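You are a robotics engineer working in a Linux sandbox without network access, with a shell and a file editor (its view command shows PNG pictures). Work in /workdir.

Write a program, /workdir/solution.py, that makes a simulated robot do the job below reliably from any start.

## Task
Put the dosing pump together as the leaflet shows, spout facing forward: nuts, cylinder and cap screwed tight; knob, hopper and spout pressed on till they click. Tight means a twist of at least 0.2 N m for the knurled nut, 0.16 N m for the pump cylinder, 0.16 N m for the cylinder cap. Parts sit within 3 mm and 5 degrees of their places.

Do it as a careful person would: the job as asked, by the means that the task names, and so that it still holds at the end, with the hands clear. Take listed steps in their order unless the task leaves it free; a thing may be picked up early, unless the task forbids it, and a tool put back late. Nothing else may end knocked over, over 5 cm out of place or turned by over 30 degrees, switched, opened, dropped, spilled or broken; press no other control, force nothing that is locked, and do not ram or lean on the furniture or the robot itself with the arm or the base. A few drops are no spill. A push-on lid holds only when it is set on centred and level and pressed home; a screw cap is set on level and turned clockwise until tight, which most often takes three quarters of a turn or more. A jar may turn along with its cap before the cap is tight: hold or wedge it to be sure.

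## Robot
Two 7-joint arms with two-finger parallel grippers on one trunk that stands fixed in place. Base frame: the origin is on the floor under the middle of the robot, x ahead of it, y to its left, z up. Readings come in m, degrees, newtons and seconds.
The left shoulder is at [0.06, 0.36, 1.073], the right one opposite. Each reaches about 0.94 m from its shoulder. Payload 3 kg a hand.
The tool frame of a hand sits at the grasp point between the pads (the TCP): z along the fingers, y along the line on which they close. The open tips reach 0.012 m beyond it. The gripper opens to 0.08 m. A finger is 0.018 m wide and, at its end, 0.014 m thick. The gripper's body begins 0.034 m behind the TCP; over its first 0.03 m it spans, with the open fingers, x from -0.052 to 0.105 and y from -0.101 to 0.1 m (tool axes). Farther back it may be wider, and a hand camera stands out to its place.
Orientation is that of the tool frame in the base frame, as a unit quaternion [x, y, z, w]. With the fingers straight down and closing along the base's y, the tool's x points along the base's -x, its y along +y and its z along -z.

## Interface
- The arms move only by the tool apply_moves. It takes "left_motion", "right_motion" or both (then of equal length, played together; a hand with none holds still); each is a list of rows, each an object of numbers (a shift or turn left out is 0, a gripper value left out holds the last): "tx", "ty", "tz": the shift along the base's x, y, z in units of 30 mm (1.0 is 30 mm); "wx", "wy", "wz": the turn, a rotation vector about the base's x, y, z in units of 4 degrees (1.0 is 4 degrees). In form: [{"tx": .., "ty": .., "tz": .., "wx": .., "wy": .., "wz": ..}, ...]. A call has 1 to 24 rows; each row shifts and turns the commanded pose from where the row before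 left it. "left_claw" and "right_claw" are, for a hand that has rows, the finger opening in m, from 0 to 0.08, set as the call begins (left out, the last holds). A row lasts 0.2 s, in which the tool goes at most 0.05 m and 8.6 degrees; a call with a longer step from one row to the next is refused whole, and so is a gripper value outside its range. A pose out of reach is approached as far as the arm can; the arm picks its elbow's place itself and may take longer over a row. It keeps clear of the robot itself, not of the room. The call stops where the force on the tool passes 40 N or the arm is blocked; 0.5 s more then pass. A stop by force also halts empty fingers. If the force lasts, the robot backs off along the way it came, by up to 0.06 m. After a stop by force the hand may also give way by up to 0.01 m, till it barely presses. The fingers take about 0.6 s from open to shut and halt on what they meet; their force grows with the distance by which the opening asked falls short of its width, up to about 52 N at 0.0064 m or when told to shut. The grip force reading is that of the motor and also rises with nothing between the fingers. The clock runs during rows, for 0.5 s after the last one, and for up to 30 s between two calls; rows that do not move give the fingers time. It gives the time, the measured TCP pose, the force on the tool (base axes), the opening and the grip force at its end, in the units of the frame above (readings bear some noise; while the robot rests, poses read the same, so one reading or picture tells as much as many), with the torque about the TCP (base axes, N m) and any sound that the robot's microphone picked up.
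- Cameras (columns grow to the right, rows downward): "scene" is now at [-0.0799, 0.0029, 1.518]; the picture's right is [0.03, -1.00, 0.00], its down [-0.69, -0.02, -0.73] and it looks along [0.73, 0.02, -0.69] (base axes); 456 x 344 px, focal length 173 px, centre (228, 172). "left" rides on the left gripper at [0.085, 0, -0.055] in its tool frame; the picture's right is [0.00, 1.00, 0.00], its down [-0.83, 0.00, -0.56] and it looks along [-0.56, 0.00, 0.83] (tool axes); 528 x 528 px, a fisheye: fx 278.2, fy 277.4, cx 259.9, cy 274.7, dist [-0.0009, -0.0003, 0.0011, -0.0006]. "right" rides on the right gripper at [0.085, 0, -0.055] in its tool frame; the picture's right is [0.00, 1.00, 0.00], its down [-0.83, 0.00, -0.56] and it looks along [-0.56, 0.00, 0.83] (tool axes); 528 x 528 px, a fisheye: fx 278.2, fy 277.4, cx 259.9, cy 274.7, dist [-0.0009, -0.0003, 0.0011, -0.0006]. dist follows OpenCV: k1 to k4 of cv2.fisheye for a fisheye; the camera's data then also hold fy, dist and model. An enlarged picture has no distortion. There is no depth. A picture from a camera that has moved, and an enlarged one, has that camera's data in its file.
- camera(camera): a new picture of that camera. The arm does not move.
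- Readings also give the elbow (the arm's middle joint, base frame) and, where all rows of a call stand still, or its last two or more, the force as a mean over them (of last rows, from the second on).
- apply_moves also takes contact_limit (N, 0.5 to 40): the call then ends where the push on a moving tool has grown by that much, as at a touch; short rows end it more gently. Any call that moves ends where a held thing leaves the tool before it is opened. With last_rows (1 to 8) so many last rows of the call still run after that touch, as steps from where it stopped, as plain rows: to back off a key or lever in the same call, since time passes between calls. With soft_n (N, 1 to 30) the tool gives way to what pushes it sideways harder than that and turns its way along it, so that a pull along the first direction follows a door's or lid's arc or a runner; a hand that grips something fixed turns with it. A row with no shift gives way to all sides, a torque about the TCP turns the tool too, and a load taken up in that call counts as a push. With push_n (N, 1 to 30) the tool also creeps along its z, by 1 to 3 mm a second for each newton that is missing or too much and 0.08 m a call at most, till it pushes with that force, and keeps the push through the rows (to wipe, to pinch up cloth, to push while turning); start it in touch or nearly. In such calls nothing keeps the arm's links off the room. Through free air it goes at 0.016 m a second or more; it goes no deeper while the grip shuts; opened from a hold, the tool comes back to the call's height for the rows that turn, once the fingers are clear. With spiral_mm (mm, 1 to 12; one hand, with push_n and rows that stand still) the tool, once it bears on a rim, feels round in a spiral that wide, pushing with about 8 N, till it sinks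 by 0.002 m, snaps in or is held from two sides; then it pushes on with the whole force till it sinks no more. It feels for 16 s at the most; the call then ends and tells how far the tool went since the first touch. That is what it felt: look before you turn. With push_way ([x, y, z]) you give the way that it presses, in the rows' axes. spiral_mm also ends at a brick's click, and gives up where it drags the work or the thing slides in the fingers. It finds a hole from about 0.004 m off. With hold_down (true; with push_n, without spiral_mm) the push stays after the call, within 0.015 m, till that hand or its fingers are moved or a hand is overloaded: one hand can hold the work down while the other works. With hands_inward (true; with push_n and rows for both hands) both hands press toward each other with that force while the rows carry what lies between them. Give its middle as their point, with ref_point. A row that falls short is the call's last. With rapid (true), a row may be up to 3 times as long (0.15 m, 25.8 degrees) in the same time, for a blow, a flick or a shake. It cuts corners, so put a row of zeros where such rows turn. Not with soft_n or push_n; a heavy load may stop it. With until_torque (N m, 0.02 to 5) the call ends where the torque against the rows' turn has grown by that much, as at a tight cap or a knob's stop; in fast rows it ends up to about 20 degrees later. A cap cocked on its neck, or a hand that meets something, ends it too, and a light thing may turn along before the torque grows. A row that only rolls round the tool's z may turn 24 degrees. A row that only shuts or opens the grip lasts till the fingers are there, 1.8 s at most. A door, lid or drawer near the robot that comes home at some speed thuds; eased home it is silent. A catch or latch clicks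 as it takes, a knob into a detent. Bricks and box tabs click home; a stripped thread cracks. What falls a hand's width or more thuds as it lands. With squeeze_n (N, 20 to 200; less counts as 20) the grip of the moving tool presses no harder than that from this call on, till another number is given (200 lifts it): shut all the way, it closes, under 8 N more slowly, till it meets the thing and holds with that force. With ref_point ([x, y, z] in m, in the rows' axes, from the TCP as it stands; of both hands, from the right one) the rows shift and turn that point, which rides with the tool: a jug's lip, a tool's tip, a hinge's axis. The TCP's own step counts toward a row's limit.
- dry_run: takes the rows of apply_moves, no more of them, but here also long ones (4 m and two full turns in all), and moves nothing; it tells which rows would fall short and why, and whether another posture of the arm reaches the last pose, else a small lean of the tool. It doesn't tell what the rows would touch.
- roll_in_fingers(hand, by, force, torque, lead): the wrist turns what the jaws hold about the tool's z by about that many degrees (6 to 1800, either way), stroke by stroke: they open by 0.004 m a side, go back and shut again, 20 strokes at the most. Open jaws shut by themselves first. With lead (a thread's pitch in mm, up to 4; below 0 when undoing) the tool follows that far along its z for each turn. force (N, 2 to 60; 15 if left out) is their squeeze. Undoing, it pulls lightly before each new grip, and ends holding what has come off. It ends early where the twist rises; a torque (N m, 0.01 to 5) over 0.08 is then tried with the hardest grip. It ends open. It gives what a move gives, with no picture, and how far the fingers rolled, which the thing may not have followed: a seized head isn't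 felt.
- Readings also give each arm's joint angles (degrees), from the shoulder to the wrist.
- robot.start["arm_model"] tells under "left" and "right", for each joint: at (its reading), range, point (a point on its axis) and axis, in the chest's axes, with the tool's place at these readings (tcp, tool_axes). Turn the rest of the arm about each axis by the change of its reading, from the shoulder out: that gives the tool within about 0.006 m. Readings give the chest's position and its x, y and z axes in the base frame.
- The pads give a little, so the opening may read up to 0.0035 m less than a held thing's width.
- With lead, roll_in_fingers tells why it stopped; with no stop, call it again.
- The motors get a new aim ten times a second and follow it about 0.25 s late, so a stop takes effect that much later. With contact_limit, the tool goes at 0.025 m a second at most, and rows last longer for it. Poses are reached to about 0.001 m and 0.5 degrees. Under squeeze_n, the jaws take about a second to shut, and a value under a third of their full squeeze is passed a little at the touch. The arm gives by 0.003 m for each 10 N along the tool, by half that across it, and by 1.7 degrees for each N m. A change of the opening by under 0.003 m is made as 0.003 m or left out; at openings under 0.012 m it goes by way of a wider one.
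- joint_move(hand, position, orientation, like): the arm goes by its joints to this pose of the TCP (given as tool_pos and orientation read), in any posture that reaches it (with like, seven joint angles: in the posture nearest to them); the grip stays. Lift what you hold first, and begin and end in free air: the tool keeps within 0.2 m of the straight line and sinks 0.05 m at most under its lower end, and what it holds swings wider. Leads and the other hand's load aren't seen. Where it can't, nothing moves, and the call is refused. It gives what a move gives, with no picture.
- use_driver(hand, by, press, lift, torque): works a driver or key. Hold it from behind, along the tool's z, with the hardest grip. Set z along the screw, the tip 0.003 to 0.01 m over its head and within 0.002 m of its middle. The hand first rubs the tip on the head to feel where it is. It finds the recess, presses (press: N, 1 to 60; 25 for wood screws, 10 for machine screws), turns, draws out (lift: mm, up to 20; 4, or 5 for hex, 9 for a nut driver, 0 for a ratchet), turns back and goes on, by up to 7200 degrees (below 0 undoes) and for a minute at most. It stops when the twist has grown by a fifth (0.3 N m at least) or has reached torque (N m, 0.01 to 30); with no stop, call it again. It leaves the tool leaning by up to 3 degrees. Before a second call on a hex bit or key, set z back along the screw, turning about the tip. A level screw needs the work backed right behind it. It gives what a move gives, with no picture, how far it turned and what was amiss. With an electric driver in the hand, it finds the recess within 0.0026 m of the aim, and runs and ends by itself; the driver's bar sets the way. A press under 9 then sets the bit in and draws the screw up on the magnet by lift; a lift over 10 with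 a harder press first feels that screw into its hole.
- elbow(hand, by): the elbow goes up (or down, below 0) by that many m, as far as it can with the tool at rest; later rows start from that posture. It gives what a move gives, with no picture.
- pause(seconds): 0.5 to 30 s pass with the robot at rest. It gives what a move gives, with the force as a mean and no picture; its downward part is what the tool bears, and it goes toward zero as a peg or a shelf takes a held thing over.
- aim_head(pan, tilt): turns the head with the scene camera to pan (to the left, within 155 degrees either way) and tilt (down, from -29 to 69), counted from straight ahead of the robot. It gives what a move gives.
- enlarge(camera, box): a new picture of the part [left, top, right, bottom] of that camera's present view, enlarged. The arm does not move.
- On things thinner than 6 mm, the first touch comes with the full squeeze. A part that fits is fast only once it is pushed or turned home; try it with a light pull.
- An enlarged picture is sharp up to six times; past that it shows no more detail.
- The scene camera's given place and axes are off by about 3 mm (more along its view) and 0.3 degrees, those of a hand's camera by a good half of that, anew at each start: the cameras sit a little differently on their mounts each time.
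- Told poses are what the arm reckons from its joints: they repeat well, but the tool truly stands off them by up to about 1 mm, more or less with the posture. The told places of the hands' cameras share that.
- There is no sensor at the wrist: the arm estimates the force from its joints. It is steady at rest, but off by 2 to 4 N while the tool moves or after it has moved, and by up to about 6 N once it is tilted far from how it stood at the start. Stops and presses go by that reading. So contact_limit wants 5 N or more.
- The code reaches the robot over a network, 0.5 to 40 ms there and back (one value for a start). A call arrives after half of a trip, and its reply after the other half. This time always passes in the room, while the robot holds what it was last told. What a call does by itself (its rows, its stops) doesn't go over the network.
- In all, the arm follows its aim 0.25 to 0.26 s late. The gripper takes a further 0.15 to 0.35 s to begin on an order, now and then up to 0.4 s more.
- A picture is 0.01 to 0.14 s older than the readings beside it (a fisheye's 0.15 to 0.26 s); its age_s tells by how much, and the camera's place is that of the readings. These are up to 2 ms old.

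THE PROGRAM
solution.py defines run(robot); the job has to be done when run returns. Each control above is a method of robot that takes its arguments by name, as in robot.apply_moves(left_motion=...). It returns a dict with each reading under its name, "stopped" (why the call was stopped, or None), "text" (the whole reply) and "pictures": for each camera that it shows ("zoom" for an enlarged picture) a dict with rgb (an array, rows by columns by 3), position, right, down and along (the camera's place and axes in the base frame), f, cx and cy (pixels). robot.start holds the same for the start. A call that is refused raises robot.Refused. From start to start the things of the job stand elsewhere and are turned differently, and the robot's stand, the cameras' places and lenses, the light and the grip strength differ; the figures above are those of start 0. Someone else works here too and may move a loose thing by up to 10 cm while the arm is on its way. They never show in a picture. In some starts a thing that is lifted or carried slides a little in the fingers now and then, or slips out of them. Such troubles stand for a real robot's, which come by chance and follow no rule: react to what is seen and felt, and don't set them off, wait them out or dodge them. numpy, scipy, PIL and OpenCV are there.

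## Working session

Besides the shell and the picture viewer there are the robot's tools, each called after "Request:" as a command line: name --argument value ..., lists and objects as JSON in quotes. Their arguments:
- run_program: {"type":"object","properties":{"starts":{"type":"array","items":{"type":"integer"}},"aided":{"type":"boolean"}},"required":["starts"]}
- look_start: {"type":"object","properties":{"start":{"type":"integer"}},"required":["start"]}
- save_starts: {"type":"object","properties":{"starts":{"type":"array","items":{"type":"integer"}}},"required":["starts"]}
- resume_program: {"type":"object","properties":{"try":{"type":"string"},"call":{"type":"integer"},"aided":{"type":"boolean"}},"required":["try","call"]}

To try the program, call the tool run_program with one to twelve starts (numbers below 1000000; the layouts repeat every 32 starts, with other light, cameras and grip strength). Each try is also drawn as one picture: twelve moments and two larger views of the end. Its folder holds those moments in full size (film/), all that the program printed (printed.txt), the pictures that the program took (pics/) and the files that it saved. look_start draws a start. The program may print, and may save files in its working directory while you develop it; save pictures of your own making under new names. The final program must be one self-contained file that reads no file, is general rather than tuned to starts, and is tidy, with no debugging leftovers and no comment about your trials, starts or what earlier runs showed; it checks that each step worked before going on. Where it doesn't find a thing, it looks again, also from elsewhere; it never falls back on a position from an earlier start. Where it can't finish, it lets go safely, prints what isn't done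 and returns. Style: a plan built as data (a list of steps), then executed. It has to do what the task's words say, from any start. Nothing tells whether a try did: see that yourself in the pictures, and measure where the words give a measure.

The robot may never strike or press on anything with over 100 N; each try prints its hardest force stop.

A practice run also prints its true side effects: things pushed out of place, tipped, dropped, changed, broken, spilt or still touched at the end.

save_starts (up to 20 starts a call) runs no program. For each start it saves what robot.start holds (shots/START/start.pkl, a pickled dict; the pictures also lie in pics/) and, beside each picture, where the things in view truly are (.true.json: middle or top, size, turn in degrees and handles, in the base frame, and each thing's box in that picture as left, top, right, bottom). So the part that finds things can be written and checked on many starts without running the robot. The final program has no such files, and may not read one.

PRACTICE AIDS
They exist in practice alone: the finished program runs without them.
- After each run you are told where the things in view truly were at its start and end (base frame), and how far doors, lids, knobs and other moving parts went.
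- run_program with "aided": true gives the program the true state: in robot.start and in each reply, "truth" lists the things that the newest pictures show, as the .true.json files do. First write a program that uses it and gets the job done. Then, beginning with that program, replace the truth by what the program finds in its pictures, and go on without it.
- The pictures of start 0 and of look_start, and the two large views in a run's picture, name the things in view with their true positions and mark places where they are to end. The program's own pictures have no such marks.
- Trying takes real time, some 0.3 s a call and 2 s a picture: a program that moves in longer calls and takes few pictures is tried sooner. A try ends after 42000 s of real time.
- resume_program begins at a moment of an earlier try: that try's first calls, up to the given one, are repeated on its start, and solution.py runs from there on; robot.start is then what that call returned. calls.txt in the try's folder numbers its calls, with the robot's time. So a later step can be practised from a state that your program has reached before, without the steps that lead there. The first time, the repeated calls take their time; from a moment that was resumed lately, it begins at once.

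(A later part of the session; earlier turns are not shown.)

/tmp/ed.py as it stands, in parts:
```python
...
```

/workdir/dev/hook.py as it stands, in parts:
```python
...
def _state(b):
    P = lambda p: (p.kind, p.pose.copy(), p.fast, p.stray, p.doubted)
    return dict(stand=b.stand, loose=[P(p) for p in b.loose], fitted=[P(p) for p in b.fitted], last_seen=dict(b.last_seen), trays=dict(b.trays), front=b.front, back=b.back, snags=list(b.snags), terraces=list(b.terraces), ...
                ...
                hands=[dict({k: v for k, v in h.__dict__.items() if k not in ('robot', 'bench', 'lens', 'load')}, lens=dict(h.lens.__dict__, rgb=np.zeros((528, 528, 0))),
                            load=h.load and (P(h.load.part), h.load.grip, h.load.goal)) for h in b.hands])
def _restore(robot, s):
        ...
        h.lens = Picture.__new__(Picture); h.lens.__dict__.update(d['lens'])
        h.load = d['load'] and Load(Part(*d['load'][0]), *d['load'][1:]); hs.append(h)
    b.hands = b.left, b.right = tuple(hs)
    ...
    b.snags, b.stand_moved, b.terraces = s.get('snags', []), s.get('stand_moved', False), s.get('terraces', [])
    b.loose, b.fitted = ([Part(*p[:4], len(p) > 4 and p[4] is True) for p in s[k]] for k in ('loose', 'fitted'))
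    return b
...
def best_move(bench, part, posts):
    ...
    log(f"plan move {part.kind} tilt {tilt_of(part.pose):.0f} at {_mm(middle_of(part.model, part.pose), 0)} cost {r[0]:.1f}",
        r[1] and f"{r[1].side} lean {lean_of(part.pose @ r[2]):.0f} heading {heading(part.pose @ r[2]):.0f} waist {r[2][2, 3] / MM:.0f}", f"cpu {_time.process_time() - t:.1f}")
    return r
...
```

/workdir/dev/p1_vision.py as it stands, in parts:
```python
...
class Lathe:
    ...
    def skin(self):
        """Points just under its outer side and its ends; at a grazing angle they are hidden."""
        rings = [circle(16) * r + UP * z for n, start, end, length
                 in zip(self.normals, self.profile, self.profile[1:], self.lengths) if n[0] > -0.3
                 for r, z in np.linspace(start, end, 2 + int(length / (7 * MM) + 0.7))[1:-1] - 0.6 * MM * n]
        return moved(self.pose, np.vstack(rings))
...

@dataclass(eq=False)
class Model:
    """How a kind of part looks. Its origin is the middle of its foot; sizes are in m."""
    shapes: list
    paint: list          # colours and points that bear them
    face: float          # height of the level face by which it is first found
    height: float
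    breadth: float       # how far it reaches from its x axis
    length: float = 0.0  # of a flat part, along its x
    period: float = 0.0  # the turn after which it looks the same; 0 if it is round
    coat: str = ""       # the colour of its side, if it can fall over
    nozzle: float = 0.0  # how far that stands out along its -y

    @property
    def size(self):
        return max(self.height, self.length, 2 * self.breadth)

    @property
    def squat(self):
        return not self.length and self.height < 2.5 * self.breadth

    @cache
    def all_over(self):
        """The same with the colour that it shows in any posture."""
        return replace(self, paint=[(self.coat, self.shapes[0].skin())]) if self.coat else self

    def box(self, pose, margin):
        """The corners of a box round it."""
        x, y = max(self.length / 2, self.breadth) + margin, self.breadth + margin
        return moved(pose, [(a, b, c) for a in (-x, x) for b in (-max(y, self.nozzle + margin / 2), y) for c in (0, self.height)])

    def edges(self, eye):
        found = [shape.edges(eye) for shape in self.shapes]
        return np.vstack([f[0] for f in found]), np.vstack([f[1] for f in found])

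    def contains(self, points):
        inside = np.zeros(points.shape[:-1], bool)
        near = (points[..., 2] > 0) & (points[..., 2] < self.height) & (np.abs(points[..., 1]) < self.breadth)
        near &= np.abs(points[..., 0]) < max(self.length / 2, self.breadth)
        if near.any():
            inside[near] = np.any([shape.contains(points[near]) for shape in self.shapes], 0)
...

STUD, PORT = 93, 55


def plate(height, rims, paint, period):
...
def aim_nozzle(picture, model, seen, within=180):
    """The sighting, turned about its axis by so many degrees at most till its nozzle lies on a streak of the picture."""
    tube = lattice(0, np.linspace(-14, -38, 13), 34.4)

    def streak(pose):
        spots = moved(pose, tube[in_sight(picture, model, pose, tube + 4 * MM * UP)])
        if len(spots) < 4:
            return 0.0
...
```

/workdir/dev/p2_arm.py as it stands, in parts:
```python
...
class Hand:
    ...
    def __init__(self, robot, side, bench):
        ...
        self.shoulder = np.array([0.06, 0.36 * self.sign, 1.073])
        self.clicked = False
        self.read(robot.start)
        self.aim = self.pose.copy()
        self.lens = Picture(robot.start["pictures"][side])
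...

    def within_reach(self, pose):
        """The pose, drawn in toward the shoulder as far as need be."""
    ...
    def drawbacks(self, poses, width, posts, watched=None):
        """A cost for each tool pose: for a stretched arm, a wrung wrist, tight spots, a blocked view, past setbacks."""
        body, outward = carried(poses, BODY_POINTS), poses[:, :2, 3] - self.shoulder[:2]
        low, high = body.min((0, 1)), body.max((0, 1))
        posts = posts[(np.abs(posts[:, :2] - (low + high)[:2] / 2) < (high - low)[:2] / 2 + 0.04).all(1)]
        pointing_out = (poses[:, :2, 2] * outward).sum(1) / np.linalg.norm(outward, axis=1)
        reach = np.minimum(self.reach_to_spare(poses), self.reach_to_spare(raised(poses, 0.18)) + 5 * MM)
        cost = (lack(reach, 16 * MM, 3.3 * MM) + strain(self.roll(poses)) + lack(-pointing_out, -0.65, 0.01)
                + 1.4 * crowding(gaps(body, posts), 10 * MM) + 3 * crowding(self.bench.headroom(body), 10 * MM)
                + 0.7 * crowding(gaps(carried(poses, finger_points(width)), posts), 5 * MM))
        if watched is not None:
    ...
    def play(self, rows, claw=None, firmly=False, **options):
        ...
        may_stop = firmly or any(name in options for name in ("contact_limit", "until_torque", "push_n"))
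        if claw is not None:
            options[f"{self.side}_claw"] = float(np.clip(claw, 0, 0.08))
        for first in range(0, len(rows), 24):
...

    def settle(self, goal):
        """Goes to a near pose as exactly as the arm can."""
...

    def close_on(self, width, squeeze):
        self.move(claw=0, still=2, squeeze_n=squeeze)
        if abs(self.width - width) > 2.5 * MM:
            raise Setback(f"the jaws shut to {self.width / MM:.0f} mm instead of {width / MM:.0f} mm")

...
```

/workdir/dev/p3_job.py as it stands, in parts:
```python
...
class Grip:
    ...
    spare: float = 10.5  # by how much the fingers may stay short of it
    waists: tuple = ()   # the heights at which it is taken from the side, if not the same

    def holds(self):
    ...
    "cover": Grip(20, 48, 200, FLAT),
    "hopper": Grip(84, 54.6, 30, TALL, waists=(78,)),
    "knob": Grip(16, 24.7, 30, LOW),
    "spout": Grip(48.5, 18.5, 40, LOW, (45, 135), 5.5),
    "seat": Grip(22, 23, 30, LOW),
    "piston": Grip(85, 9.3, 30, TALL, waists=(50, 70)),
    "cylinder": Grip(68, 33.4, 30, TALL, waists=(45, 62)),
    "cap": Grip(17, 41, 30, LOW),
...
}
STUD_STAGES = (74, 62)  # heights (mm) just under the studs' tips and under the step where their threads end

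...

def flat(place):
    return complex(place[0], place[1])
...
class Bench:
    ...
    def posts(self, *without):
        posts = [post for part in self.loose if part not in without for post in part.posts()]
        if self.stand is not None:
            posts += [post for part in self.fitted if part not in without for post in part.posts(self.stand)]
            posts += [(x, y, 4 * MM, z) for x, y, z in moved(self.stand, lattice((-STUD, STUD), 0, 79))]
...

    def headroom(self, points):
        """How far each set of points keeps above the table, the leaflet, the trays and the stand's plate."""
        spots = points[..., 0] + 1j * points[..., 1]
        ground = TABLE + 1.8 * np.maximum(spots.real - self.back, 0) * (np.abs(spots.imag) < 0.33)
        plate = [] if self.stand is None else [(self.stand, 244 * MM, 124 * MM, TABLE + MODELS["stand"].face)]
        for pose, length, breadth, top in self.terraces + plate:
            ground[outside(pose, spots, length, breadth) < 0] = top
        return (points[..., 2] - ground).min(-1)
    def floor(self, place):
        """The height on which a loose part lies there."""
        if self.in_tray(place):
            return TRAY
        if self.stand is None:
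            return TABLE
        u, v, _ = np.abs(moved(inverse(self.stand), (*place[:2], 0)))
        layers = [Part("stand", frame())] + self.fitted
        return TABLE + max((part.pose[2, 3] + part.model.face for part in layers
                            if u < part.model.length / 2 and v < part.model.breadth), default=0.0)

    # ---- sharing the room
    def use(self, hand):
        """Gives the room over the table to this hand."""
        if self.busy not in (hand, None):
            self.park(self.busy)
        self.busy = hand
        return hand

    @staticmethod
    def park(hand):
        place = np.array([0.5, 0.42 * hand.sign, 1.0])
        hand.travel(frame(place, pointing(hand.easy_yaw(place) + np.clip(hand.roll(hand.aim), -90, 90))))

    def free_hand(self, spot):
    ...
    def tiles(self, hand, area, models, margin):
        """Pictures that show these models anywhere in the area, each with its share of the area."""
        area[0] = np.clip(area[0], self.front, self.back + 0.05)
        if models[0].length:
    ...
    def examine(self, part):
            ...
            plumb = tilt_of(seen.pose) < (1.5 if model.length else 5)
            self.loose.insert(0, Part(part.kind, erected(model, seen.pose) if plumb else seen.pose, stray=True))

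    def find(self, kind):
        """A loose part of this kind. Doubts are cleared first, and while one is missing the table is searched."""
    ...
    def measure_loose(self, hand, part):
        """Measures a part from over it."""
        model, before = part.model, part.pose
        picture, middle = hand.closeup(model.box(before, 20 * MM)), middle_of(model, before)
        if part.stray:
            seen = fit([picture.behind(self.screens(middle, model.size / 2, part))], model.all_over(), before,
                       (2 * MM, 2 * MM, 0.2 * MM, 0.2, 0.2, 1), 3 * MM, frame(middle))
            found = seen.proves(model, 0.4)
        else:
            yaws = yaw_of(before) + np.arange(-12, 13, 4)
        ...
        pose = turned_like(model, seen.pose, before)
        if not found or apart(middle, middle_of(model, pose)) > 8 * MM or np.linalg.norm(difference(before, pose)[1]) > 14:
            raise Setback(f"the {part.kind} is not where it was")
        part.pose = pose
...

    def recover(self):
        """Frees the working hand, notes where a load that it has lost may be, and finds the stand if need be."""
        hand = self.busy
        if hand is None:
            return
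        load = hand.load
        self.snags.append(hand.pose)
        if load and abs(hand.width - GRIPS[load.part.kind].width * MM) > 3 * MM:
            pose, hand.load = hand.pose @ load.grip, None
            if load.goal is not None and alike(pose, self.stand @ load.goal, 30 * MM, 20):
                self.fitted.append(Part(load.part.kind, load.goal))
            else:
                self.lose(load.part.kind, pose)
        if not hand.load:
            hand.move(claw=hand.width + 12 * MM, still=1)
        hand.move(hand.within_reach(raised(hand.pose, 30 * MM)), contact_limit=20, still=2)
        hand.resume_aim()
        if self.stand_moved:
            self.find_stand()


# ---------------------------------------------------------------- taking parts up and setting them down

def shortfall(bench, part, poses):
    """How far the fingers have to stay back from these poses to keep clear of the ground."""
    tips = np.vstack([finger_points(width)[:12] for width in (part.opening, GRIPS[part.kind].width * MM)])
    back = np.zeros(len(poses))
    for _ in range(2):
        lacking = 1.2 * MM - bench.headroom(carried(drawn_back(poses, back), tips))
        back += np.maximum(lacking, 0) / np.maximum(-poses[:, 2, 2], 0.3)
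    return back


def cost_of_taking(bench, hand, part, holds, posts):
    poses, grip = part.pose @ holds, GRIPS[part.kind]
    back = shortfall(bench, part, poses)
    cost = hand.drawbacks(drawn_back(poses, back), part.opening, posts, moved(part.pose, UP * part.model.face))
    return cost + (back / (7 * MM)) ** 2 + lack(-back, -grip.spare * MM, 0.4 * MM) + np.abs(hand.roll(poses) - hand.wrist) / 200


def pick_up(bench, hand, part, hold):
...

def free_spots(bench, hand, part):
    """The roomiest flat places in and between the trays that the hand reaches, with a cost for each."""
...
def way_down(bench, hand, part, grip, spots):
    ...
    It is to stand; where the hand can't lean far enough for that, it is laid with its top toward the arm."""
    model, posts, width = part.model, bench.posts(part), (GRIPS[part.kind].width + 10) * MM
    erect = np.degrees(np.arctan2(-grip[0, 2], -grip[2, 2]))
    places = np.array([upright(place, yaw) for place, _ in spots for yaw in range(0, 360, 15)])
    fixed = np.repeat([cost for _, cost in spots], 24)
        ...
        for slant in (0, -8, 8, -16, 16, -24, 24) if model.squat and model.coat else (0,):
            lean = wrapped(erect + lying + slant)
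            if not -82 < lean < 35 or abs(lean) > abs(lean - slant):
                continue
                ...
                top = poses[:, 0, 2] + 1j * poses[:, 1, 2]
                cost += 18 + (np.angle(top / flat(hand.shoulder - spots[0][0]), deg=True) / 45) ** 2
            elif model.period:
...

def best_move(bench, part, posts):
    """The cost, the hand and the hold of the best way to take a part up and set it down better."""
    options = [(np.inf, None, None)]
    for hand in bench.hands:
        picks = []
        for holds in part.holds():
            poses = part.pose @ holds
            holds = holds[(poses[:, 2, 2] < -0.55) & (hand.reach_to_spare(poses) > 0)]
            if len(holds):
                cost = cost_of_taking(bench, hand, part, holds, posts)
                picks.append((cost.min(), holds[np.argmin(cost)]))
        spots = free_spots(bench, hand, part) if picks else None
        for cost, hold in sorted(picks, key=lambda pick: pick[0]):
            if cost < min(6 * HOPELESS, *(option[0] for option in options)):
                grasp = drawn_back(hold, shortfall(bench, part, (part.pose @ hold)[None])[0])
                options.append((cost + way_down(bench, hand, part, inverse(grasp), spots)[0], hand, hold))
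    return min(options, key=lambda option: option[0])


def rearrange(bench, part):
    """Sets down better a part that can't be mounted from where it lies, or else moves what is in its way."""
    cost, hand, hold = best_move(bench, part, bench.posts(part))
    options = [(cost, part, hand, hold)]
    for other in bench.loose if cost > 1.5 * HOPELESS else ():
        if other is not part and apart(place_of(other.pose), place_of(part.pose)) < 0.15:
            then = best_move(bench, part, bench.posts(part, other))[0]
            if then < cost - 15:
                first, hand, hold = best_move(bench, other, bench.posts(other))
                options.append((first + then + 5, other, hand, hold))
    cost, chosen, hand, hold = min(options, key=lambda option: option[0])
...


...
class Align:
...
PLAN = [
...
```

```bash
cd /workdir && cp dev/p1_vision.py bak/p1_040.py && cp dev/p2_arm.py bak/p2_040.py && cp dev/p3_job.py bak/p3_040.py && python3 - <<'EOF'
exec(open('tools/ed.py').read())
edit(P1,'''        """Points just under its outer side and its ends; at a grazing angle they are hidden."""
        rings = [circle(16) * r + UP * z for n, start, end, length
                 in zip(self.normals, self.profile, self.profile[1:], self.lengths) if n[0] > -0.3
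''','''        """Points just under its surface, but for narrow bores; at a grazing angle they are hidden."""
        rings = [circle(16) * r + UP * z for n, start, end, length
                 in zip(self.normals, self.profile, self.profile[1:], self.lengths) if n[0] > -0.3 or start[0] > 15 * MM
''')
edit(P2,'''        self.clicked = False
        self.read(robot.start)''','''        self.clicked = False
        self.parked = True
        self.read(robot.start)''',
'''    def within_reach(self, pose):''','''    def forearm(self, poses):
        """For each tool pose, points on the axis of the joint at which the forearm ends."""
        along = poses[:, :3, 2]
        flange = poses[:, :3, 3] - 0.207 * along
        axis = np.cross(along, self.shoulder - flange)
        axis /= np.linalg.norm(axis, axis=1, keepdims=True)
        return (flange + 0.088 * np.cross(axis, along))[:, None] + axis[:, None] * [[-0.07], [0], [0.07]]

    def posts(self):
        """Upright posts that cover the gripper where it is."""
        points = moved(self.pose, np.vstack([BODY_POINTS, finger_points(self.width)]))
        return [(x, y, 4 * MM, z) for x, y, z in points[points[:, 2] > self.pose[2, 3]]]

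    def within_reach(self, pose):''',
'''        body, outward = carried(poses, BODY_POINTS), poses[:, :2, 3] - self.shoulder[:2]
        low, high''','''        body, forearm, outward = carried(poses, BODY_POINTS), self.forearm(poses), poses[:, :2, 3] - self.shoulder[:2]
        elbow_room = np.minimum(gaps(forearm, posts), self.bench.headroom(forearm)) - 55 * MM
        low, high''',
'''        reach = np.minimum(self.reach_to_spare(poses), self.reach_to_spare(raised(poses, 0.18)) + 5 * MM)
''','''        lifted = raised(poses, np.clip(1.05 - poses[0, 2, 3], 0.05, 0.18))
        reach = np.minimum(self.reach_to_spare(poses), self.reach_to_spare(lifted) + 5 * MM)
''',
'''                + 0.7 * crowding(gaps(carried(poses, finger_points(width)), posts), 5 * MM))''',
'''                + 0.7 * crowding(gaps(carried(poses, finger_points(width)), posts), 5 * MM) + crowding(elbow_room, 15 * MM))''',
'''        if claw is not None:
            options[f"{self.side}_claw"]''','''        self.parked = False
        if claw is not None:
            options[f"{self.side}_claw"]''',
'''    def close_on(self, width, squeeze):
        self.move(claw=0, still=2, squeeze_n=squeeze)
        if abs(self.width - width) > 2.5 * MM:
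''','''    def close_on(self, width, squeeze, slack=2.5 * MM):
        self.move(claw=0, still=2, squeeze_n=squeeze)
        if not -2.5 * MM < self.width - width < slack:
''',
'''    def settle(self, goal):''','''    def park(self):
        """Leaves the room over the table."""
        place = np.array([0.5, 0.42 * self.sign, 1.0])
        self.travel(frame(place, pointing(self.easy_yaw(place) + np.clip(self.roll(self.aim), -90, 90))))
        self.parked = True

    def settle(self, goal):''')

edit(P3,'''    waists: tuple = ()   # the heights at which it is taken from the side, if not the same
''','''    waists: tuple = ()   # the heights at which a tall part is taken when it lies
''',
'waists=(78,)','waists=(22, 76)','(45, 135), 5.5),','(45, 135), 5.5, waists=(18,)),','waists=(50, 70)','waists=(32, 60)','waists=(45, 62)','waists=(24, 50)',
'''STUD_STAGES = (74, 62)''','''MEETING = (0.62, 0.0, 1.06)  # where one hand holds a part up for the other
STUD_STAGES = (74, 62)''')
p=open(P3).read()
a=p.index('@dataclass(eq=False)\nclass Part'); b=p.index('def flat(place)')
p=p[:a]+'''@dataclass(eq=False)
class Part:
    kind: str
    pose: np.ndarray
    fast: bool = False     # it has clicked home
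    stray: bool = False    # it has left its place in the tray, and may rest in any posture
    doubted: bool = False  # its pose is only a guess
    holder: Hand = None    # the hand that holds it up for the other

    @property
    def model(self):
        return MODELS[self.kind]

    @property
    def fallen(self):
        return tilt_of(self.pose) > 32

    @property
    def lying(self):
        return self.fallen and bool(GRIPS[self.kind].waists)

    def width(self, hold):
        """What the jaws read on it when it is held so."""
        if self.lying:
            return 2 * self.model.shapes[0].radius_near(hold[2, 3], 8 * MM) - 0.7 * MM
        return GRIPS[self.kind].width * MM

    def opening(self, hold):
        """How wide the jaws are on the way to this hold."""
        skew = np.arcsin(abs(hold[2, 1]))
        margin = 12 if self.stray and not self.holder else 16 if self.model.length else 21
        return self.width(hold) / np.cos(skew) + (18 * np.tan(skew) + margin) * MM

    def spine(self):
        half = max(self.model.length / 2 - self.model.breadth, 0) / MM
        return lattice(np.linspace(-half, half, 1 + int(half / 10)), 0, 0)

    def core(self, levels):
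        """Points in its own frame, on so many levels from its top down, that it keeps within its breadth of."""
        spine = lattice(0, (0, -20, -40), 0) if self.model.nozzle else self.spine()
        return (spine + UP * np.linspace(self.model.height, 0, levels)[:, None, None]).reshape(-1, 3)

    def hull(self):
        return (self.core(2)[:, None] + circle(8) * self.model.breadth).reshape(-1, 3)

    def posts(self, base=np.eye(4)):
        """Upright posts that cover it: rows of x, y, radius and top."""
        pose, model = base @ self.pose, self.model
        slope = np.hypot(*pose[:2, 2])
        core = self.core(1 + int(model.height * slope / (10 * MM)) + self.fallen)
        radii = [model.breadth] * len(core)
        if self.fallen and model.coat:
            core = core[core[:, 1] == 0]
            radii = [model.shapes[0].radius_near(z, 6 * MM) for z in core[:, 2]]
            if model.nozzle:
                core, radii = np.vstack([core, NOZZLE]), radii + [3.2 * MM] * len(NOZZLE)
        return [(x, y, radius, z + slope * radius) for (x, y, z), radius in zip(moved(pose, core), radii)]

    def holds(self):
        """The tool's poses, in its frame, in which it could be taken, in sets that hold it alike."""
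        grip = GRIPS[self.kind]
        if not self.fallen:
            turns = np.array([upright((0, 0, 0), yaw) for yaw in np.arange(0, 360, self.model.period or 15)])
            leans = TALL if self.stray and not self.holder and not self.model.length else grip.leans
            return [turns @ hold for hold in replace(grip, leans=leans).holds()]
        bearing, back = yaw_of(self.pose[:, 2:]), inverse(self.pose)
        if self.lying:
            return [np.array([back @ frame(moved(self.pose, UP * waist * MM), pointing(bearing + flip + side * skew, lean))
                              for side in (-1, 1)])
                    for waist in grip.waists for flip in (0, 180) for lean in range(-40, 21, 10) for skew in (0, 15, 30, 45)]
        level = back @ frame(place_of(self.pose), turn("ZY", (bearing, tilt_of(self.pose))))
        turns = np.array([level @ upright((0, 0, 0), yaw) for yaw in range(0, 360, 15)])
        grips = [replace(grip, leans=[*range(0, 51, 10), *range(55, 121, 5)]),
                 replace(grip, leans=range(125, 181, 5), height=self.model.height / MM - grip.height)]
        return [turns @ hold for each in grips for hold in each.holds()]


@dataclass
class Load:
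    part: Part
    grip: np.ndarray  # the part's pose in the tool's frame
    width: float
    goal: np.ndarray = None  # its pose at home, in the stand's frame, if it is to be mounted
    tries: int = 0


'''+p[b:]
open(P3,'w').write(p)
edit(P1,'''STUD, PORT = 93, 55
''','''STUD, PORT = 93, 55
NOZZLE = np.vstack([lattice(0, np.linspace(-14, -38, 13), 34.4), lattice(0, -46, (32, 26, 20))])
''','''    tube = lattice(0, np.linspace(-14, -38, 13), 34.4)

    def streak(pose):
''','''    def streak(pose):
        tube = NOZZLE[:-3]
''')
edit(P3,'''        posts = [post for part in self.loose if part not in without for post in part.posts()]
''','''        posts = [post for part in self.loose if part not in without for post in part.posts()]
        posts += [post for part in self.loose if part.holder for post in part.holder.posts()]
''',
'''    def headroom(self, points):
        """How far each set of points keeps above the table, the leaflet, the trays and the stand's plate."""
        spots = points[..., 0] + 1j * points[..., 1]
        ground = TABLE + 1.8 * np.maximum(spots.real - self.back, 0) * (np.abs(spots.imag) < 0.33)
        plate = [] if self.stand is None else [(self.stand, 244 * MM, 124 * MM, TABLE + MODELS["stand"].face)]
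        for pose, length, breadth, top in self.terraces + plate:
''','''    def layers(self):
        """Terraces for the stand's plate and the flat parts that lie level."""
        flats = [(part.model, part.pose) for part in self.loose if not part.doubted]
        flats += [(part.model, self.stand @ part.pose) for part in self.fitted]
        layers = [(pose, model.length, 2 * model.breadth - 2 * MM, pose[2, 3] + model.face)
                  for model, pose in flats if model.length and tilt_of(pose) < 4]
        if self.stand is not None:
            layers.append((self.stand, 244 * MM, 124 * MM, TABLE + MODELS["stand"].face))
        return sorted(layers, key=lambda layer: layer[3])

    def headroom(self, points):
        """How far each set of points keeps above the table, the leaflet, the trays and all that is flat."""
        spots = points[..., 0] + 1j * points[..., 1]
        ground = TABLE + 1.8 * np.maximum(spots.real - self.back, 0) * (np.abs(spots.imag) < 0.33)
        for pose, length, breadth, top in self.terraces + self.layers():
''',
'''        if self.in_tray(place):
            return TRAY
        if self.stand is None:
            return TABLE
        u, v, _ = np.abs(moved(inverse(self.stand), (*place[:2], 0)))
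        layers = [Part("stand", frame())] + self.fitted
        return TABLE + max((part.pose[2, 3] + part.model.face for part in layers
                            if u < part.model.length / 2 and v < part.model.breadth), default=0.0)
''','''        return max((top for pose, length, breadth, top in self.layers() if outside(pose, flat(place), length, breadth) < 0),
                   default=TRAY if self.in_tray(place) else TABLE)
''',
'''        if self.busy not in (hand, None):
            self.park(self.busy)
        self.busy = hand
        return hand

    @staticmethod
    def park(hand):
        place = np.array([0.5, 0.42 * hand.sign, 1.0])
        hand.travel(frame(place, pointing(hand.easy_yaw(place) + np.clip(hand.roll(hand.aim), -90, 90))))
''','''        for other in self.hands:
            if other is not hand and not other.parked and not any(part.holder is other for part in self.loose):
                other.park()
        self.busy = hand
        return hand
''',
'''        area[0] = np.clip(area[0], self.front, self.back + 0.05)''','''        area[0] = np.clip(area[0], self.front, self.back + 0.1)''',
'''            self.loose.insert(0, Part(part.kind, erected(model, seen.pose) if plumb else seen.pose, stray=True))
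''','''            self.loose.insert(0, Part(part.kind, erected(model, seen.pose) if plumb else seen.pose, stray=True))
            self.back = max(self.back, model.box(seen.pose, 0)[:, 0].max())
''',
'''        if part.stray:
            seen = fit([picture.behind(self.screens(middle, model.size / 2, part))], model.all_over(), before,
                       (2 * MM, 2 * MM, 0.2 * MM, 0.2, 0.2, 1), 3 * MM, frame(middle))
            found = seen.proves(model, 0.4)
''','''        if part.holder:
            tool, limits = part.holder.pose, (18 * MM, 60)
            picture = picture.behind([Placed(Gripper(part.holder.width), tool)])
            seen = best((fit([picture], model.all_over(), tool @ twist((slid * MM, 0, 0, 0, swung, 0)) @ inverse(tool) @ before,
                             (4 * MM, MM, 3 * MM, 0.5, 5, 0.5), 3 * MM, tool)
                         for slid in (0, -6, 6) for swung in (0, -9, 9)), "merit")
            seen, found = aim_nozzle(picture, model, seen, 45), seen.proves(model, 0.4)
        elif part.stray:
            seen = fit([picture.behind(self.screens(middle, model.size / 2, part))], model.all_over(), before,
                       (2 * MM, 2 * MM, 0.2 * MM, 0.2, 0.2, 1), 3 * MM, frame(middle))
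            found = seen.proves(model, 0.4) or seen.support > 0.5
''',
'''        model, before = part.model, part.pose
        picture, middle''','''        model, before, limits = part.model, part.pose, (8 * MM, 14)
        picture, middle''',
'''        if not found or apart(middle, middle_of(model, pose)) > 8 * MM or np.linalg.norm(difference(before, pose)[1]) > 14:
''','''        changes = apart(middle, middle_of(model, pose)), np.linalg.norm(difference(before, pose)[1])
        if not found or np.greater(changes, limits).any():
''')
p=open(P3).read()
a=p.index('    def recover(self):'); b=p.index('def free_spots(')
p=p[:a]+'''    def recover(self):
        """Frees the working hand, notes where a load that it has lost may be, and finds the stand if need be."""
        hand = self.busy
        if hand:
            self.snags.append(hand.pose)
            if hand.load:
                self.check_load(hand)
            if not hand.load:
                hand.move(claw=hand.width + 12 * MM, still=1)
            hand.move(hand.within_reach(raised(hand.pose, 30 * MM)), contact_limit=20, still=2)
            hand.resume_aim()
        for part in [part for part in self.loose if part.holder]:
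            hand = self.use(part.holder)
            self.loose.remove(part)
            hand.load = Load(Part(part.kind, part.pose, stray=True), inverse(hand.pose) @ part.pose, hand.width)
        if self.stand_moved:
            self.find_stand()

    def check_load(self, hand):
        """Feels whether the hand still holds its load, and as before."""
        load, pose = hand.load, hand.pose @ hand.load.grip
        hand.move(claw=0, still=3)
        if hand.width < 4 * MM:
            hand.load = None
            if load.goal is not None and alike(pose, self.stand @ load.goal, 30 * MM, 20):
                self.fitted.append(Part(load.part.kind, load.goal))
            else:
                self.lose(load.part.kind, pose)
        elif abs(hand.width - load.width) > 3 * MM:
            load.goal = None


# ---------------------------------------------------------------- taking parts up and setting them down

def shortfall(bench, part, holds):
    """How far the fingers have to stay back from these holds to keep clear of the ground."""
    tips = np.vstack([finger_points(width)[:12] for width in (part.opening(holds[0]), part.width(holds[0]))])
    poses, back = part.pose @ holds, np.zeros(len(holds))
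    for _ in range(2):
        lacking = 1.2 * MM - bench.headroom(carried(drawn_back(poses, back), tips))
        back += np.maximum(lacking, 0) / np.maximum(-poses[:, 2, 2], 0.3)
    return back


def grip_at(tool, pose):
    """The pose in the tool's frame that a part takes on as the jaws shut: it turns and slides to their middle."""
    held = inverse(tool) @ pose
    held = frame(rotation=Rotation.align_vectors([held[:3, 2] * (1, 0, 1)], [held[:3, 2]])[0].as_matrix()) @ held
    held[1, 3] = 0
    return held


def erecting_lean(grip):
    """The tool's lean at which a part that is held so stands upright."""
    return np.degrees(np.arctan2(-grip[0, 2], -grip[2, 2]))


def cost_of_taking(bench, hand, part, holds, posts):
    poses, opening, back = part.pose @ holds, part.opening(holds[0]), shortfall(bench, part, holds)
    if part.lying:
        posts = np.vstack([posts, part.posts()])
    cost = hand.drawbacks(drawn_back(poses, back), opening, posts, moved(part.pose, UP * part.model.face))
    if part.holder:
        cost += 3 * np.abs(poses[:, :3, 1] @ part.holder.pose[:3, 1])
    return (cost + (back / (7 * MM)) ** 2 + lack(-back, -GRIPS[part.kind].spare * MM, 0.4 * MM)
            + (holds[:, 2, 1] / 0.22) ** 2 + lack(-opening, -0.08, MM) + np.abs(hand.roll(poses) - hand.wrist) / 200)


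def pick_up(bench, hand, part, hold):
    """Takes a part up, or out of the other hand; if that fails, its pose is in doubt."""
    grip, width, opening = GRIPS[part.kind], part.width(hold), part.opening(hold)
    over = 110 if part.model.length else 60 if part.fallen else 45
    bench.use(hand).travel(raised(part.pose @ hold, over * MM), claw=opening)
    part.doubted = True
    bench.measure_loose(hand, part)
    grasp = drawn_back(part.pose @ hold, shortfall(bench, part, hold[None])[0])
    near = frame(15 * MM * (UP - grasp[2, 1] * grasp[:3, 1])) @ grasp
    hand.move(raised(near, (30 if part.stray else 15) * MM))
    hand.move(near, grasp, contact_limit=8)
    if (place_of(part.pose @ hold) - place_of(hand.pose)) @ grasp[:3, 2] > (grip.spare + 2.5) * MM:
        raise Setback(f"the fingers met something on the way to the {part.kind}")
    hand.close_on(width, grip.squeeze, opening - width - 6 * MM if part.lying else 2.5 * MM)
    bench.loose.remove(part)
    hand.load = Load(part, grip_at(hand.pose, part.pose), width)
    if part.holder:
        part.holder.move(claw=part.holder.width + 16 * MM, still=2)
        part.holder.move(drawn_back(part.holder.aim, 70 * MM), firmly=True)
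        bench.use(hand)
    hand.rise(20 * MM, stride=10 * MM)


def cost_of_offering(part, grip):
    """The cost of holding a lying part up for the other hand, which has to keep clear of this one."""
    if not part.lying or not 45 < erecting_lean(grip) < 115:
        return np.inf
    body = moved(inverse(grip), BODY_POINTS)
    top = body[np.hypot(body[:, 0], body[:, 1]) < 0.11, 2].max()
    return 2 + crowding((GRIPS[part.kind].height + 34) * MM - top, 12 * MM)


def offer(bench, hand):
    """Holds the hand's load upright, from the side, where the other hand can take it."""
    kind, grip = hand.load.part.kind, hand.load.grip
    hand.travel(frame(MEETING, pointing(-95 * hand.sign, erecting_lean(grip))))
    hand.load = bench.busy = None
    bench.loose.insert(0, Part(kind, hand.pose @ grip, stray=True, holder=hand))


'''+p[b:]
open(P3,'w').write(p)
edit(P3,'''    model, posts, width = part.model, bench.posts(part), (GRIPS[part.kind].width + 10) * MM
    erect = np.degrees(np.arctan2(-grip[0, 2], -grip[2, 2]))
''','''    model, posts, width = part.model, bench.posts(part), part.width(inverse(grip)) + 10 * MM
''','''            lean = wrapped(erect + lying + slant)
            if not -82 < lean < 35 or''','''            lean = wrapped(erecting_lean(grip) + lying + slant)
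            if not -56 < lean < 46 or''',
'''def best_move(bench, part, posts):
    """The cost, the hand and the hold of the best way to take a part up and set it down better."""
    options = [(np.inf, None, None)]
    for hand in bench.hands:
        picks = []
        for holds in part.holds():
            poses = part.pose @ holds
            holds = holds[(poses[:, 2, 2] < -0.55) & (hand.reach_to_spare(poses) > 0)]
            if len(holds):
                cost = cost_of_taking(bench, hand, part, holds, posts)
                picks.append((cost.min(), holds[np.argmin(cost)]))
        spots = free_spots(bench, hand, part) if picks else None
        for cost, hold in sorted(picks, key=lambda pick: pick[0]):
            if cost < min(6 * HOPELESS, *(option[0] for option in options)):
                grasp = drawn_back(hold, shortfall(bench, part, (part.pose @ hold)[None])[0])
                options.append((cost + way_down(bench, hand, part, inverse(grasp), spots)[0], hand, hold))
    return min(options, key=lambda option: option[0])
''','''def best_move(bench, part, posts, may_offer=False):
    """The best way to take a part up and to leave it better: the cost, the hand, its hold and what it then does."""
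    picks, options = [], [(np.inf, None, None, None)]
    for hand in set(bench.hands) - {part.holder}:
        spots = free_spots(bench, hand, part)
        for holds in part.holds():
            poses = part.pose @ holds
            holds = holds[(poses[:, 2, 2] < -0.55) & (hand.reach_to_spare(poses) > 0)]
            if len(holds):
                costs = cost_of_taking(bench, hand, part, holds, posts)
                hold = holds[np.argmin(costs)]
                grip = grip_at(drawn_back(hold, shortfall(bench, part, hold[None])[0]), frame())
                picks.append((costs.min(), hand, hold, grip, spots))
                if may_offer:
                    options.append((costs.min() + cost_of_offering(part, grip), hand, hold, offer))
    for cost, hand, hold, grip, spots in sorted(picks, key=lambda pick: pick[0]):
        if cost + LAYING * part.lying < min(6 * HOPELESS, *(option[0] for option in options)):
            options.append((cost + way_down(bench, hand, part, grip, spots)[0], hand, hold, set_down))
    return min(options, key=lambda option: option[0])
''','''                cost += 18 + (np.angle''','''                cost += LAYING + (np.angle''',
'''STUD_STAGES = (74, 62)''','''LAYING = 18  # the cost of setting a part down so that it has to be taken up once more
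STUD_STAGES = (74, 62)''',
'''    """Sets down better a part that can't be mounted from where it lies, or else moves what is in its way."""
    cost, hand, hold = best_move(bench, part, bench.posts(part))
    options = [(cost, part, hand, hold)]
    for other in bench.loose if cost > 1.5 * HOPELESS else ():
        if other is not part and apart(place_of(other.pose), place_of(part.pose)) < 0.15:
            then = best_move(bench, part, bench.posts(part, other))[0]
            if then < cost - 15:
                first, hand, hold = best_move(bench, other, bench.posts(other))
                options.append((first + then + 5, other, hand, hold))
    cost, chosen, hand, hold = min(options, key=lambda option: option[0])
''','''    """Moves a part that can't be mounted from where it lies, or else what is in its way."""
    cost, *way = best_move(bench, part, bench.posts(part), True)
    options = [(cost, part, *way)]
    for other in bench.loose if cost > 1.5 * HOPELESS and not part.holder else ():
        if other is not part and apart(place_of(other.pose), place_of(part.pose)) < 0.15:
            then = best_move(bench, part, bench.posts(part, other), True)[0]
            if then < cost - 15:
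                first, *way = best_move(bench, other, bench.posts(other))
                options.append((first + then + 5, other, *way))
    cost, chosen, hand, hold, leave = min(options, key=lambda option: option[0])
''','''    pick_up(bench, hand, chosen, hold)
    set_down(bench, hand)
''','''    pick_up(bench, hand, chosen, hold)
    leave(bench, hand)
''',
'''        grip, holds = GRIPS[part.kind], np.vstack(part.holds())
        for _ in range(0 if part.fast else 3):
            hand, index = best_of(bench, bench.stand @ part.pose @ holds, part.opening, bench.posts(part))
            hand.travel(raised(bench.stand @ part.pose @ holds[index], 40 * MM), claw=part.opening)
''','''        grip, holds = GRIPS[part.kind], np.vstack(part.holds())
        opening = part.opening(holds[0])
        for _ in range(0 if part.fast else 3):
            hand, index = best_of(bench, bench.stand @ part.pose @ holds, opening, bench.posts(part))
            hand.travel(raised(bench.stand @ part.pose @ holds[index], 40 * MM), claw=opening)
''',
'''        for hand in () if part.fallen else bench.hands:
''','''        for hand in [hand for hand in bench.hands if not part.fallen and hand is not part.holder]:
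''',
'''    for hand in set(bench.hands) - {part.holder}:
''','''    for hand in [hand for hand in bench.hands if hand is not part.holder]:
''',
'''        for bearable in HOPELESS * np.array([1, 2, 2, 2]):''','''        for bearable in HOPELESS * np.array([1, 2, 2, 2, 2]):''')
H='/workdir/dev/hook.py'
edit(H,"P = lambda p: (p.kind, p.pose.copy(), p.fast, p.stray, p.doubted)","P = lambda p: (p.kind, p.pose.copy(), p.fast, p.stray, p.doubted, p.holder and p.holder.side)",
"load=h.load and (P(h.load.part), h.load.grip, h.load.goal))","load=h.load and (P(h.load.part), h.load.grip, h.load.goal, h.load.width))",
"h.load = d['load'] and Load(Part(*d['load'][0]), *d['load'][1:]); hs.append(h)","h.load = d['load'] and Load(Part(*d['load'][0][:5]), d['load'][1], (d['load'][3:] or [h.width])[0], d['load'][2]); h.parked = d.get('parked', d['side'] != s['busy']); hs.append(h)",
"Part(*p[:4], len(p) > 4 and p[4] is True)","Part(*p[:4], len(p) > 4 and p[4] is True, getattr(b, p[5]) if len(p) > 5 and p[5] else None)",
'''def best_move(bench, part, posts):
    t = _time.process_time(); r = _best_move(bench, part, posts)''','''def best_move(bench, part, posts, may_offer=False):
    t = _time.process_time(); r = _best_move(bench, part, posts, may_offer)''',
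'''waist {r[2][2, 3] / MM:.0f}"''','''waist {r[2][2, 3] / MM:.0f} skew {np.degrees(np.arcsin(r[2][2, 1])):.0f} {r[3].__name__}"''')
edit('/workdir/tools/t_plan2.py','''def best_move(bench,part,posts):
    c=_best_move(bench,part,posts);''','''def best_move(bench,part,posts,o=False):
    c=_best_move(bench,part,posts,o);''','''w{c[2][2,3]/MM:.0f} ={c[0]:.0f}]''','''w{c[2][2,3]/MM:.0f} k{abs(np.degrees(np.arcsin(c[2][2,1]))):.0f} {c[3].__name__[:3]}={c[0]:.0f}]''',
"def close_on(self,width,squeeze): self.robot.next_width=width; _close(self,width,squeeze)","def close_on(self,width,*a): self.robot.next_width=width; _close(self,width,*a)",
"            s.w('ground',s.b.headroom(moved(P,BODY_POINTS))*1e3)","            s.w('ground',s.b.headroom(moved(P,BODY_POINTS))*1e3); s.w('arm',gaps(h.forearm(P[None]),s.b.posts())[0]*1e3-55 if not any(q.holder is h for q in s.b.loose) else 99)",
"            if len(posts) and not s.stud:","            if len(posts) and not s.stud and not any(q.holder is h for q in s.b.loose):")
EOF
(python3 tools/t_plan2.py $(seq 0 2 30) > /tmp/a.txt 2>&1 &  python3 tools/t_plan2.py $(seq 1 2 31) > /tmp/b.txt 2>&1; wait); cat /tmp/a.txt /tmp/b.txt | sed 's/reach[0-9]*([A-Za-z]*) //; s/ground[0-9]*([A-Za-z]*) //' | cut -c1-150
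```

```text
0 t596 cpu12 n1 (0.644, -0.018, 60) roll32(nut) arm75(spou) gap1(spou) spou:r10=11
2 t597 cpu12 n1 (0.657, -0.027, -144) roll32(nut) arm79(cap) gap0(spou)
4 t619 cpu12 n2 (0.644, 0.019, -177) roll32(cap) arm63(cap) gap-0(spou)
6 t625 cpu13 n2 (0.66, 0.024, 166) roll32(nut) arm58(cap) gap-0(spou)
8 t706 cpu14 n3 (0.686, 0.105, 129) roll32(nut) arm72(cap) gap0(spou) bloc:l-10=9 cove:l0=43 [mv cove t0 l l0 w20 k0 set=0] spou:r0=13
10 t621 cpu7 n2 (0.658, -0.031, 38) roll32(nut) arm73(spou) gap-1(spou) spou:r10=11
12 t622 cpu8 n2 (0.649, 0.131, 131) roll32(nut) arm91(spou) gap1(spou) spou:r0=13
14 t619 cpu7 n2 (0.66, 0.041, 158) roll30(cove) arm75(cap) gap2(spou)
16 t664 cpu11 n4 (0.642, 0.061, 91) roll32(nut) arm79(spou) gap1(spou) spou:r0=13
18 t629 cpu8 n2 (0.664, 0.057, -34) roll32(nut) arm82(spou) gap-0(spou)
20 t617 cpu10 n2 (0.663, 0.026, -24) roll32(nut) arm80(spou) gap0(spou)
22 t601 cpu8 n1 (0.672, -0.015, 167) roll32(cap) arm87(cap) gap-0(spou)
24 t630 cpu9 n2 (0.655, 0.112, -47) roll32(nut) arm88(spou) gap-0(spou)
26 t622 cpu10 n2 (0.696, 0.06, 118) roll32(nut) arm65(cyli) gap-1(spou) spou:r0=13
28 t656 cpu12 n3 (0.688, 0.098, -55) roll32(nut) arm91(spou) gap1(spou) bloc:l0=15
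30 t668 cpu13 n4 (0.637, 0.075, -89) roll24(bloc) arm25(cyli) gap0(spou) bloc:l-10=10 spou:r10=12
1 t610 cpu12 n1 (0.699, 0.035, 110) roll24(cove) arm84(cyli) gap1(spou) spou:r0=13
3 t619 cpu11 n2 (0.656, 0.037, -24) roll32(nut) arm67(cap) gap-0(spou)
5 t608 cpu9 n1 (0.687, 0.011, 148) roll32(nut) arm101(cap) gap-1(spou)
7 t612 cpu8 n2 (0.652, 0.09, -36) roll32(nut) arm84(spou) gap0(spou)
9 t591 cpu11 n1 (0.665, -0.035, 18) roll32(nut) arm64(cap) gap-0(spou) spou:r20=10
11 t614 cpu12 n1 (0.663, 0.085, -46) roll32(nut) arm87(spou) gap0(spou)
13 t621 cpu12 n2 (0.694, 0.041, -52) roll32(nut) arm88(spou) gap-1(spou)
15 t602 cpu11 n1 (0.65, -0.002, -165) roll32(nut) arm108(cap) gap1(spou)
17 t575 cpu7 n0 (0.681, 0.011, -27) roll32(cap) arm80(spou) gap-1(spou)
19 t597 cpu7 n1 (0.641, 0.034, -180) roll32(cap) arm95(cap) gap1(spou)
21 t631 cpu8 n2 (0.648, 0.137, 131) roll32(nut) arm89(cyli) gap2(spou) spou:r0=13
23 t648 cpu8 n3 (0.632, 0.077, -90) roll32(nut) arm65(cyli) gap1(spou) bloc:l0=12 spou:r10=12
25 t639 cpu9 n3 (0.687, 0.097, 125) roll30(cove) arm71(cyli) gap1(spou) bloc:l-10=11 spou:r0=13
27 t595 cpu8 n1 (0.645, -0.026, -133) roll32(cyli) arm93(cap) gap-1(spou)
29 t579 cpu7 n0 (0.71, -0.008, -43) roll32(nut) arm83(spou) gap-1(spou)
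31 t639 cpu12 n3 (0.649, 0.076, -80) roll32(cyli) arm46(cyli) gap1(spou) bloc:l0=12
```

```bash
cd /workdir && cat > /tmp/t_g.py <<'EOF'
import sys; sys.argv=['x']; __name__='m'
exec(open('/workdir/tools/t_plan2.py').read())
import traceback
_w=Mock.w
def w(s,k,v):
    if k=='gap' and v<4:
        st=[f.name for f in traceback.extract_stack()][3:-4]
        P=s.P['right']; L=inverse(s.b.stand)@P
        print(round(v,1),st,(L[:3,3]*1e3).round(),round(heading(L)),round(lean_of(L)))
    _w(s,k,v)
Mock.w=w
go(2)
EOF
python3 /tmp/t_g.py | head
```

```text
3.0 ['do', 'push_down', 'rise'] [ 55.   0. 109.] 139 0
0.4 ['do', 'push_down'] [ 55.   0. 105.] 139 0
2 t597 cpu12 n1 (0.657, -0.027, -144) reach7(hopp) roll32(nut) ground23(bloc) arm79(cap) gap0(spou)
```

```bash
cd /workdir && python3 - <<'EOF'
exec(open('tools/ed.py').read())
edit('/workdir/tools/t_drop.py',"    try: hand=st.take(b); res='ok'\n","    try: hand=st.take(b); res='ok'; st.aim(b,hand)\n")
EOF
(timeout 500 python3 tools/t_drop.py 1 16 cylinder,piston,hopper,spout > /tmp/a.txt 2>&1 & timeout 500 python3 tools/t_drop.py 2 16 cylinder,piston,hopper,spout > /tmp/b.txt 2>&1; wait); cat /tmp/a.txt /tmp/b.txt | cut -c1-210
```

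```text
0 s15 cylinder t90 table (0.75,-0.12) ok t62 cpu4.9  [mv cyli t90 r l-0 w24 k0 off=2] cyli:l40=51 [mv cyli t0 l l-0 w68 k0 set=2]
1 s13 piston t0 stand (0.74,-0.01) ok t10 cpu0.8 
2 s14 hopper t100 tray (0.86,-0.26) ok t84 cpu6.6  [mv hopp t100 r l0 w22 k0 set=42] [mv hopp t100 r l0 w76 k0 set=33] [mv hopp t90 r l-0 w22 k0 off=25] hopp:l30=70 [mv hopp t0 l l20 w84 k0 set=2]
3 s14 spout t0 stand (0.74,-0.05) ok t38 cpu1.1 gap-3 spou:r0=84 [mv spou t0 r l0 w48 k0 set=56]
4 s3 cylinder t90 tray (0.85,-0.16) ok t41 cpu2.3 gap4 [mv cyli t90 r l20 w50 k30 off=26]
5 s24 piston t85 tray (0.72,-0.20) ok t36 cpu3.8  [mv pist t85 r l0 w32 k0 off=20]
6 s31 hopper t0 stand (0.67,0.02) ok t13 cpu0.9 
7 s22 spout t0 table (0.64,-0.14) ok t15 cpu0.3 
8 s12 cylinder t90 tray (0.79,-0.13) ok t38 cpu1.9  [mv cyli t90 r l10 w50 k0 off=8]
9 s22 piston t85 tray (0.77,-0.30) ok t79 cpu9.2  [mv pist t85 r l-30 w32 k15 set=69] [mv pist t85 r l-30 w32 k15 set=69] [mv pist t85 r l-30 w32 k15 set=69] [mv pist t85 r l10 w60 k0 off=3] [mv hopp t0 r l0 w8
10 s25 hopper t100 tray (0.84,-0.23) ok t42 cpu1.5  [mv hopp t100 r l10 w22 k0 off=28] hopp:l20=37
11 s13 spout t0 table (0.79,-0.45) ok t18 cpu0.3 
12 s1 cylinder t90 stand (0.69,-0.02) ok t53 cpu5.5  [mv cyli t90 l l-0 w24 k15 off=4] cyli:r40=94 [mv cyli t0 r l-0 w68 k0 set=2]
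13 s13 piston t85 tray (0.83,-0.22) ok t39 cpu2.7  [mv pist t85 r l10 w60 k0 off=3]
14 s17 hopper t100 table (0.68,-0.15) ok t42 cpu3.1  [mv hopp t100 r l-0 w22 k0 off=20] hopp:l40=25
15 s18 spout t0 tray (0.77,-0.23) ok t21 cpu0.4 
0 s26 cylinder t90 table (0.82,-0.02) ok t44 cpu3.6 reach3 [mv cyli t90 r l-10 w24 k45 off=21]
1 s31 piston t85 tray (0.82,-0.24) ok t61 cpu5.8  [mv pist t85 r l-30 w32 k30 set=111] [mv pist t85 r l-30 w32 k30 set=111] [mv pist t85 r l-30 w32 k30 set=111] [mv pist t85 r l20 w60 k15 off=4] [mv hopp t0 r l
2 s9 hopper t100 tray (0.83,-0.38) ok t64 cpu5.7  [mv hopp t100 r l-0 w22 k0 off=24] hopp:l20=97 [mv hopp t0 l l0 w84 k0 set=0]
3 s7 spout t0 tray (0.72,-0.23) ok t17 cpu0.3 
4 s8 cylinder t90 table (0.92,-0.05) FAIL no hand gets at the cylinder t0 cpu0.1  [mv cyli t90 none] [mv cyli t90 none] [mv cyli t90 none]
5 s26 piston t85 stand (0.69,0.09) ok t65 cpu4.4 gap4 [mv pist t85 r l20 w60 k15 set=32] [mv pist t90 r l10 w60 k0 off=3]
6 s6 hopper t0 tray (0.76,-0.17) ok t18 cpu0.7 
7 s11 spout t0 tray (0.71,-0.12) ok t19 cpu0.3  spou:r0=14
8 s11 cylinder t0 table (0.75,-0.02) ok t16 cpu0.7 
9 s8 piston t85 tray (0.82,-0.20) ok t57 cpu4.0  [mv pist t85 r l20 w32 k45 off=1326] [mv pist t85 r l20 w32 k45 off=1326] [mv pist t85 r l20 w32 k45 off=1326] [mv pist t85 r l20 w60 k30 off=11] [mv hopp t0 r l
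10 s13 hopper t0 table (0.63,-0.03) ok t12 cpu0.8 
11 s12 spout t90 stand (0.66,0.05) FAIL no hand gets at the spout t0 cpu0.6  [mv spou t90 r l-0 w18 k45 off=15720]
12 s28 cylinder t90 tray (0.83,-0.09) ok t39 cpu1.3 gap3 [mv cyli t90 r l20 w24 k0 off=18]
13 s4 piston t0 stand (0.73,-0.01) ok t11 cpu0.7 
14 s0 hopper t100 table (0.78,-0.11) FAIL no hand can take the hopper to its place t95 cpu4.7 gap2 [mv hopp t100 r l-0 w76 k0 set=33] [mv hopp t90 r l-0 w76 k0 set=25] [mv hopp t90 r l-0 w76 k0 set=25] [mv hopp
15 s0 spout t0 table (0.75,-0.42) ok t20 cpu0.3 
```

```bash
cd /workdir && python3 - <<'EOF'
exec(open('tools/ed.py').read())
edit(P3,'''        posts += [post for part in self.loose if part.holder for post in part.holder.posts()]
''','''        posts += [post for part in self.loose if part.holder and part not in without for post in part.holder.posts()]
''','''    if part.lying:
        posts = np.vstack([posts, part.posts()])
''','''    if part.lying or part.holder:
        posts = np.vstack([posts, (part.holder or part).posts()])
''')
EOF
cat > /tmp/t_h.py <<'EOF'
import sys; sys.argv=['x']; __name__='m'
exec(open('/workdir/tools/t_plan2.py').read())
m,b=setup(17); PLAN[0].do(b); b.loose=[]; b.stand=None
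h=b.right
for kind,tilt in (('hopper',100),('hopper',90),('hopper',72),('piston',85),('cylinder',90),('spout',90)):
    part=Part(kind,resting(MODELS[kind],np.array([.7,-.55,TABLE]),turn('ZYZ',(200,tilt,9))),stray=True); rows=[]
    for holds in part.holds():
        c=cost_of_taking(b,h,part,holds,np.zeros((0,4))); hold=holds[c.argmin()]; back=shortfall(b,part,hold[None])[0]
        grip=grip_at(drawn_back(hold,back),frame()); P=drawn_back(part.pose@hold,back); own=np.array(part.posts())
        rows.append((round(c.min()+cost_of_offering(part,grip)),f'w{hold[2,3]/MM:.0f} l{lean_of(P):.0f} k{np.degrees(np.arcsin(hold[2,1])):.0f} take{c.min():.0f} back{back/MM:.0f} fg{gaps(moved(P,finger_points(part.opening(hold))),own)/MM:.0f} bg{gaps(moved(P,BODY_POINTS),own)/MM:.0f} e{erecting_lean(grip):.0f}'))
    print(kind,tilt,*sorted(rows)[:4],sep='\n   ')
EOF
python3 /tmp/t_h.py
```

```text
Traceback (most recent call last):
  File "/tmp/t_h.py", line 10, in <module>
    rows.append((round(c.min()+cost_of_offering(part,grip)),f'w{hold[2,3]/MM:.0f} l{lean_of(P):.0f} k{np.degrees(np.arcsin(hold[2,1])):.0f} take{c.min():.0f} back{back/MM:.0f} fg{gaps(moved(P,finger_points(part.opening(hold))),own)/MM:.0f} bg{gaps(moved(P,BODY_POINTS),own)/MM:.0f} e{erecting_lean(grip):.0f}'))
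                 ~~~~~^^^^^^^^^^^^^^^^^^^^^^^^^^^^^^^^^^^^^
OverflowError: cannot convert float infinity to integer
```

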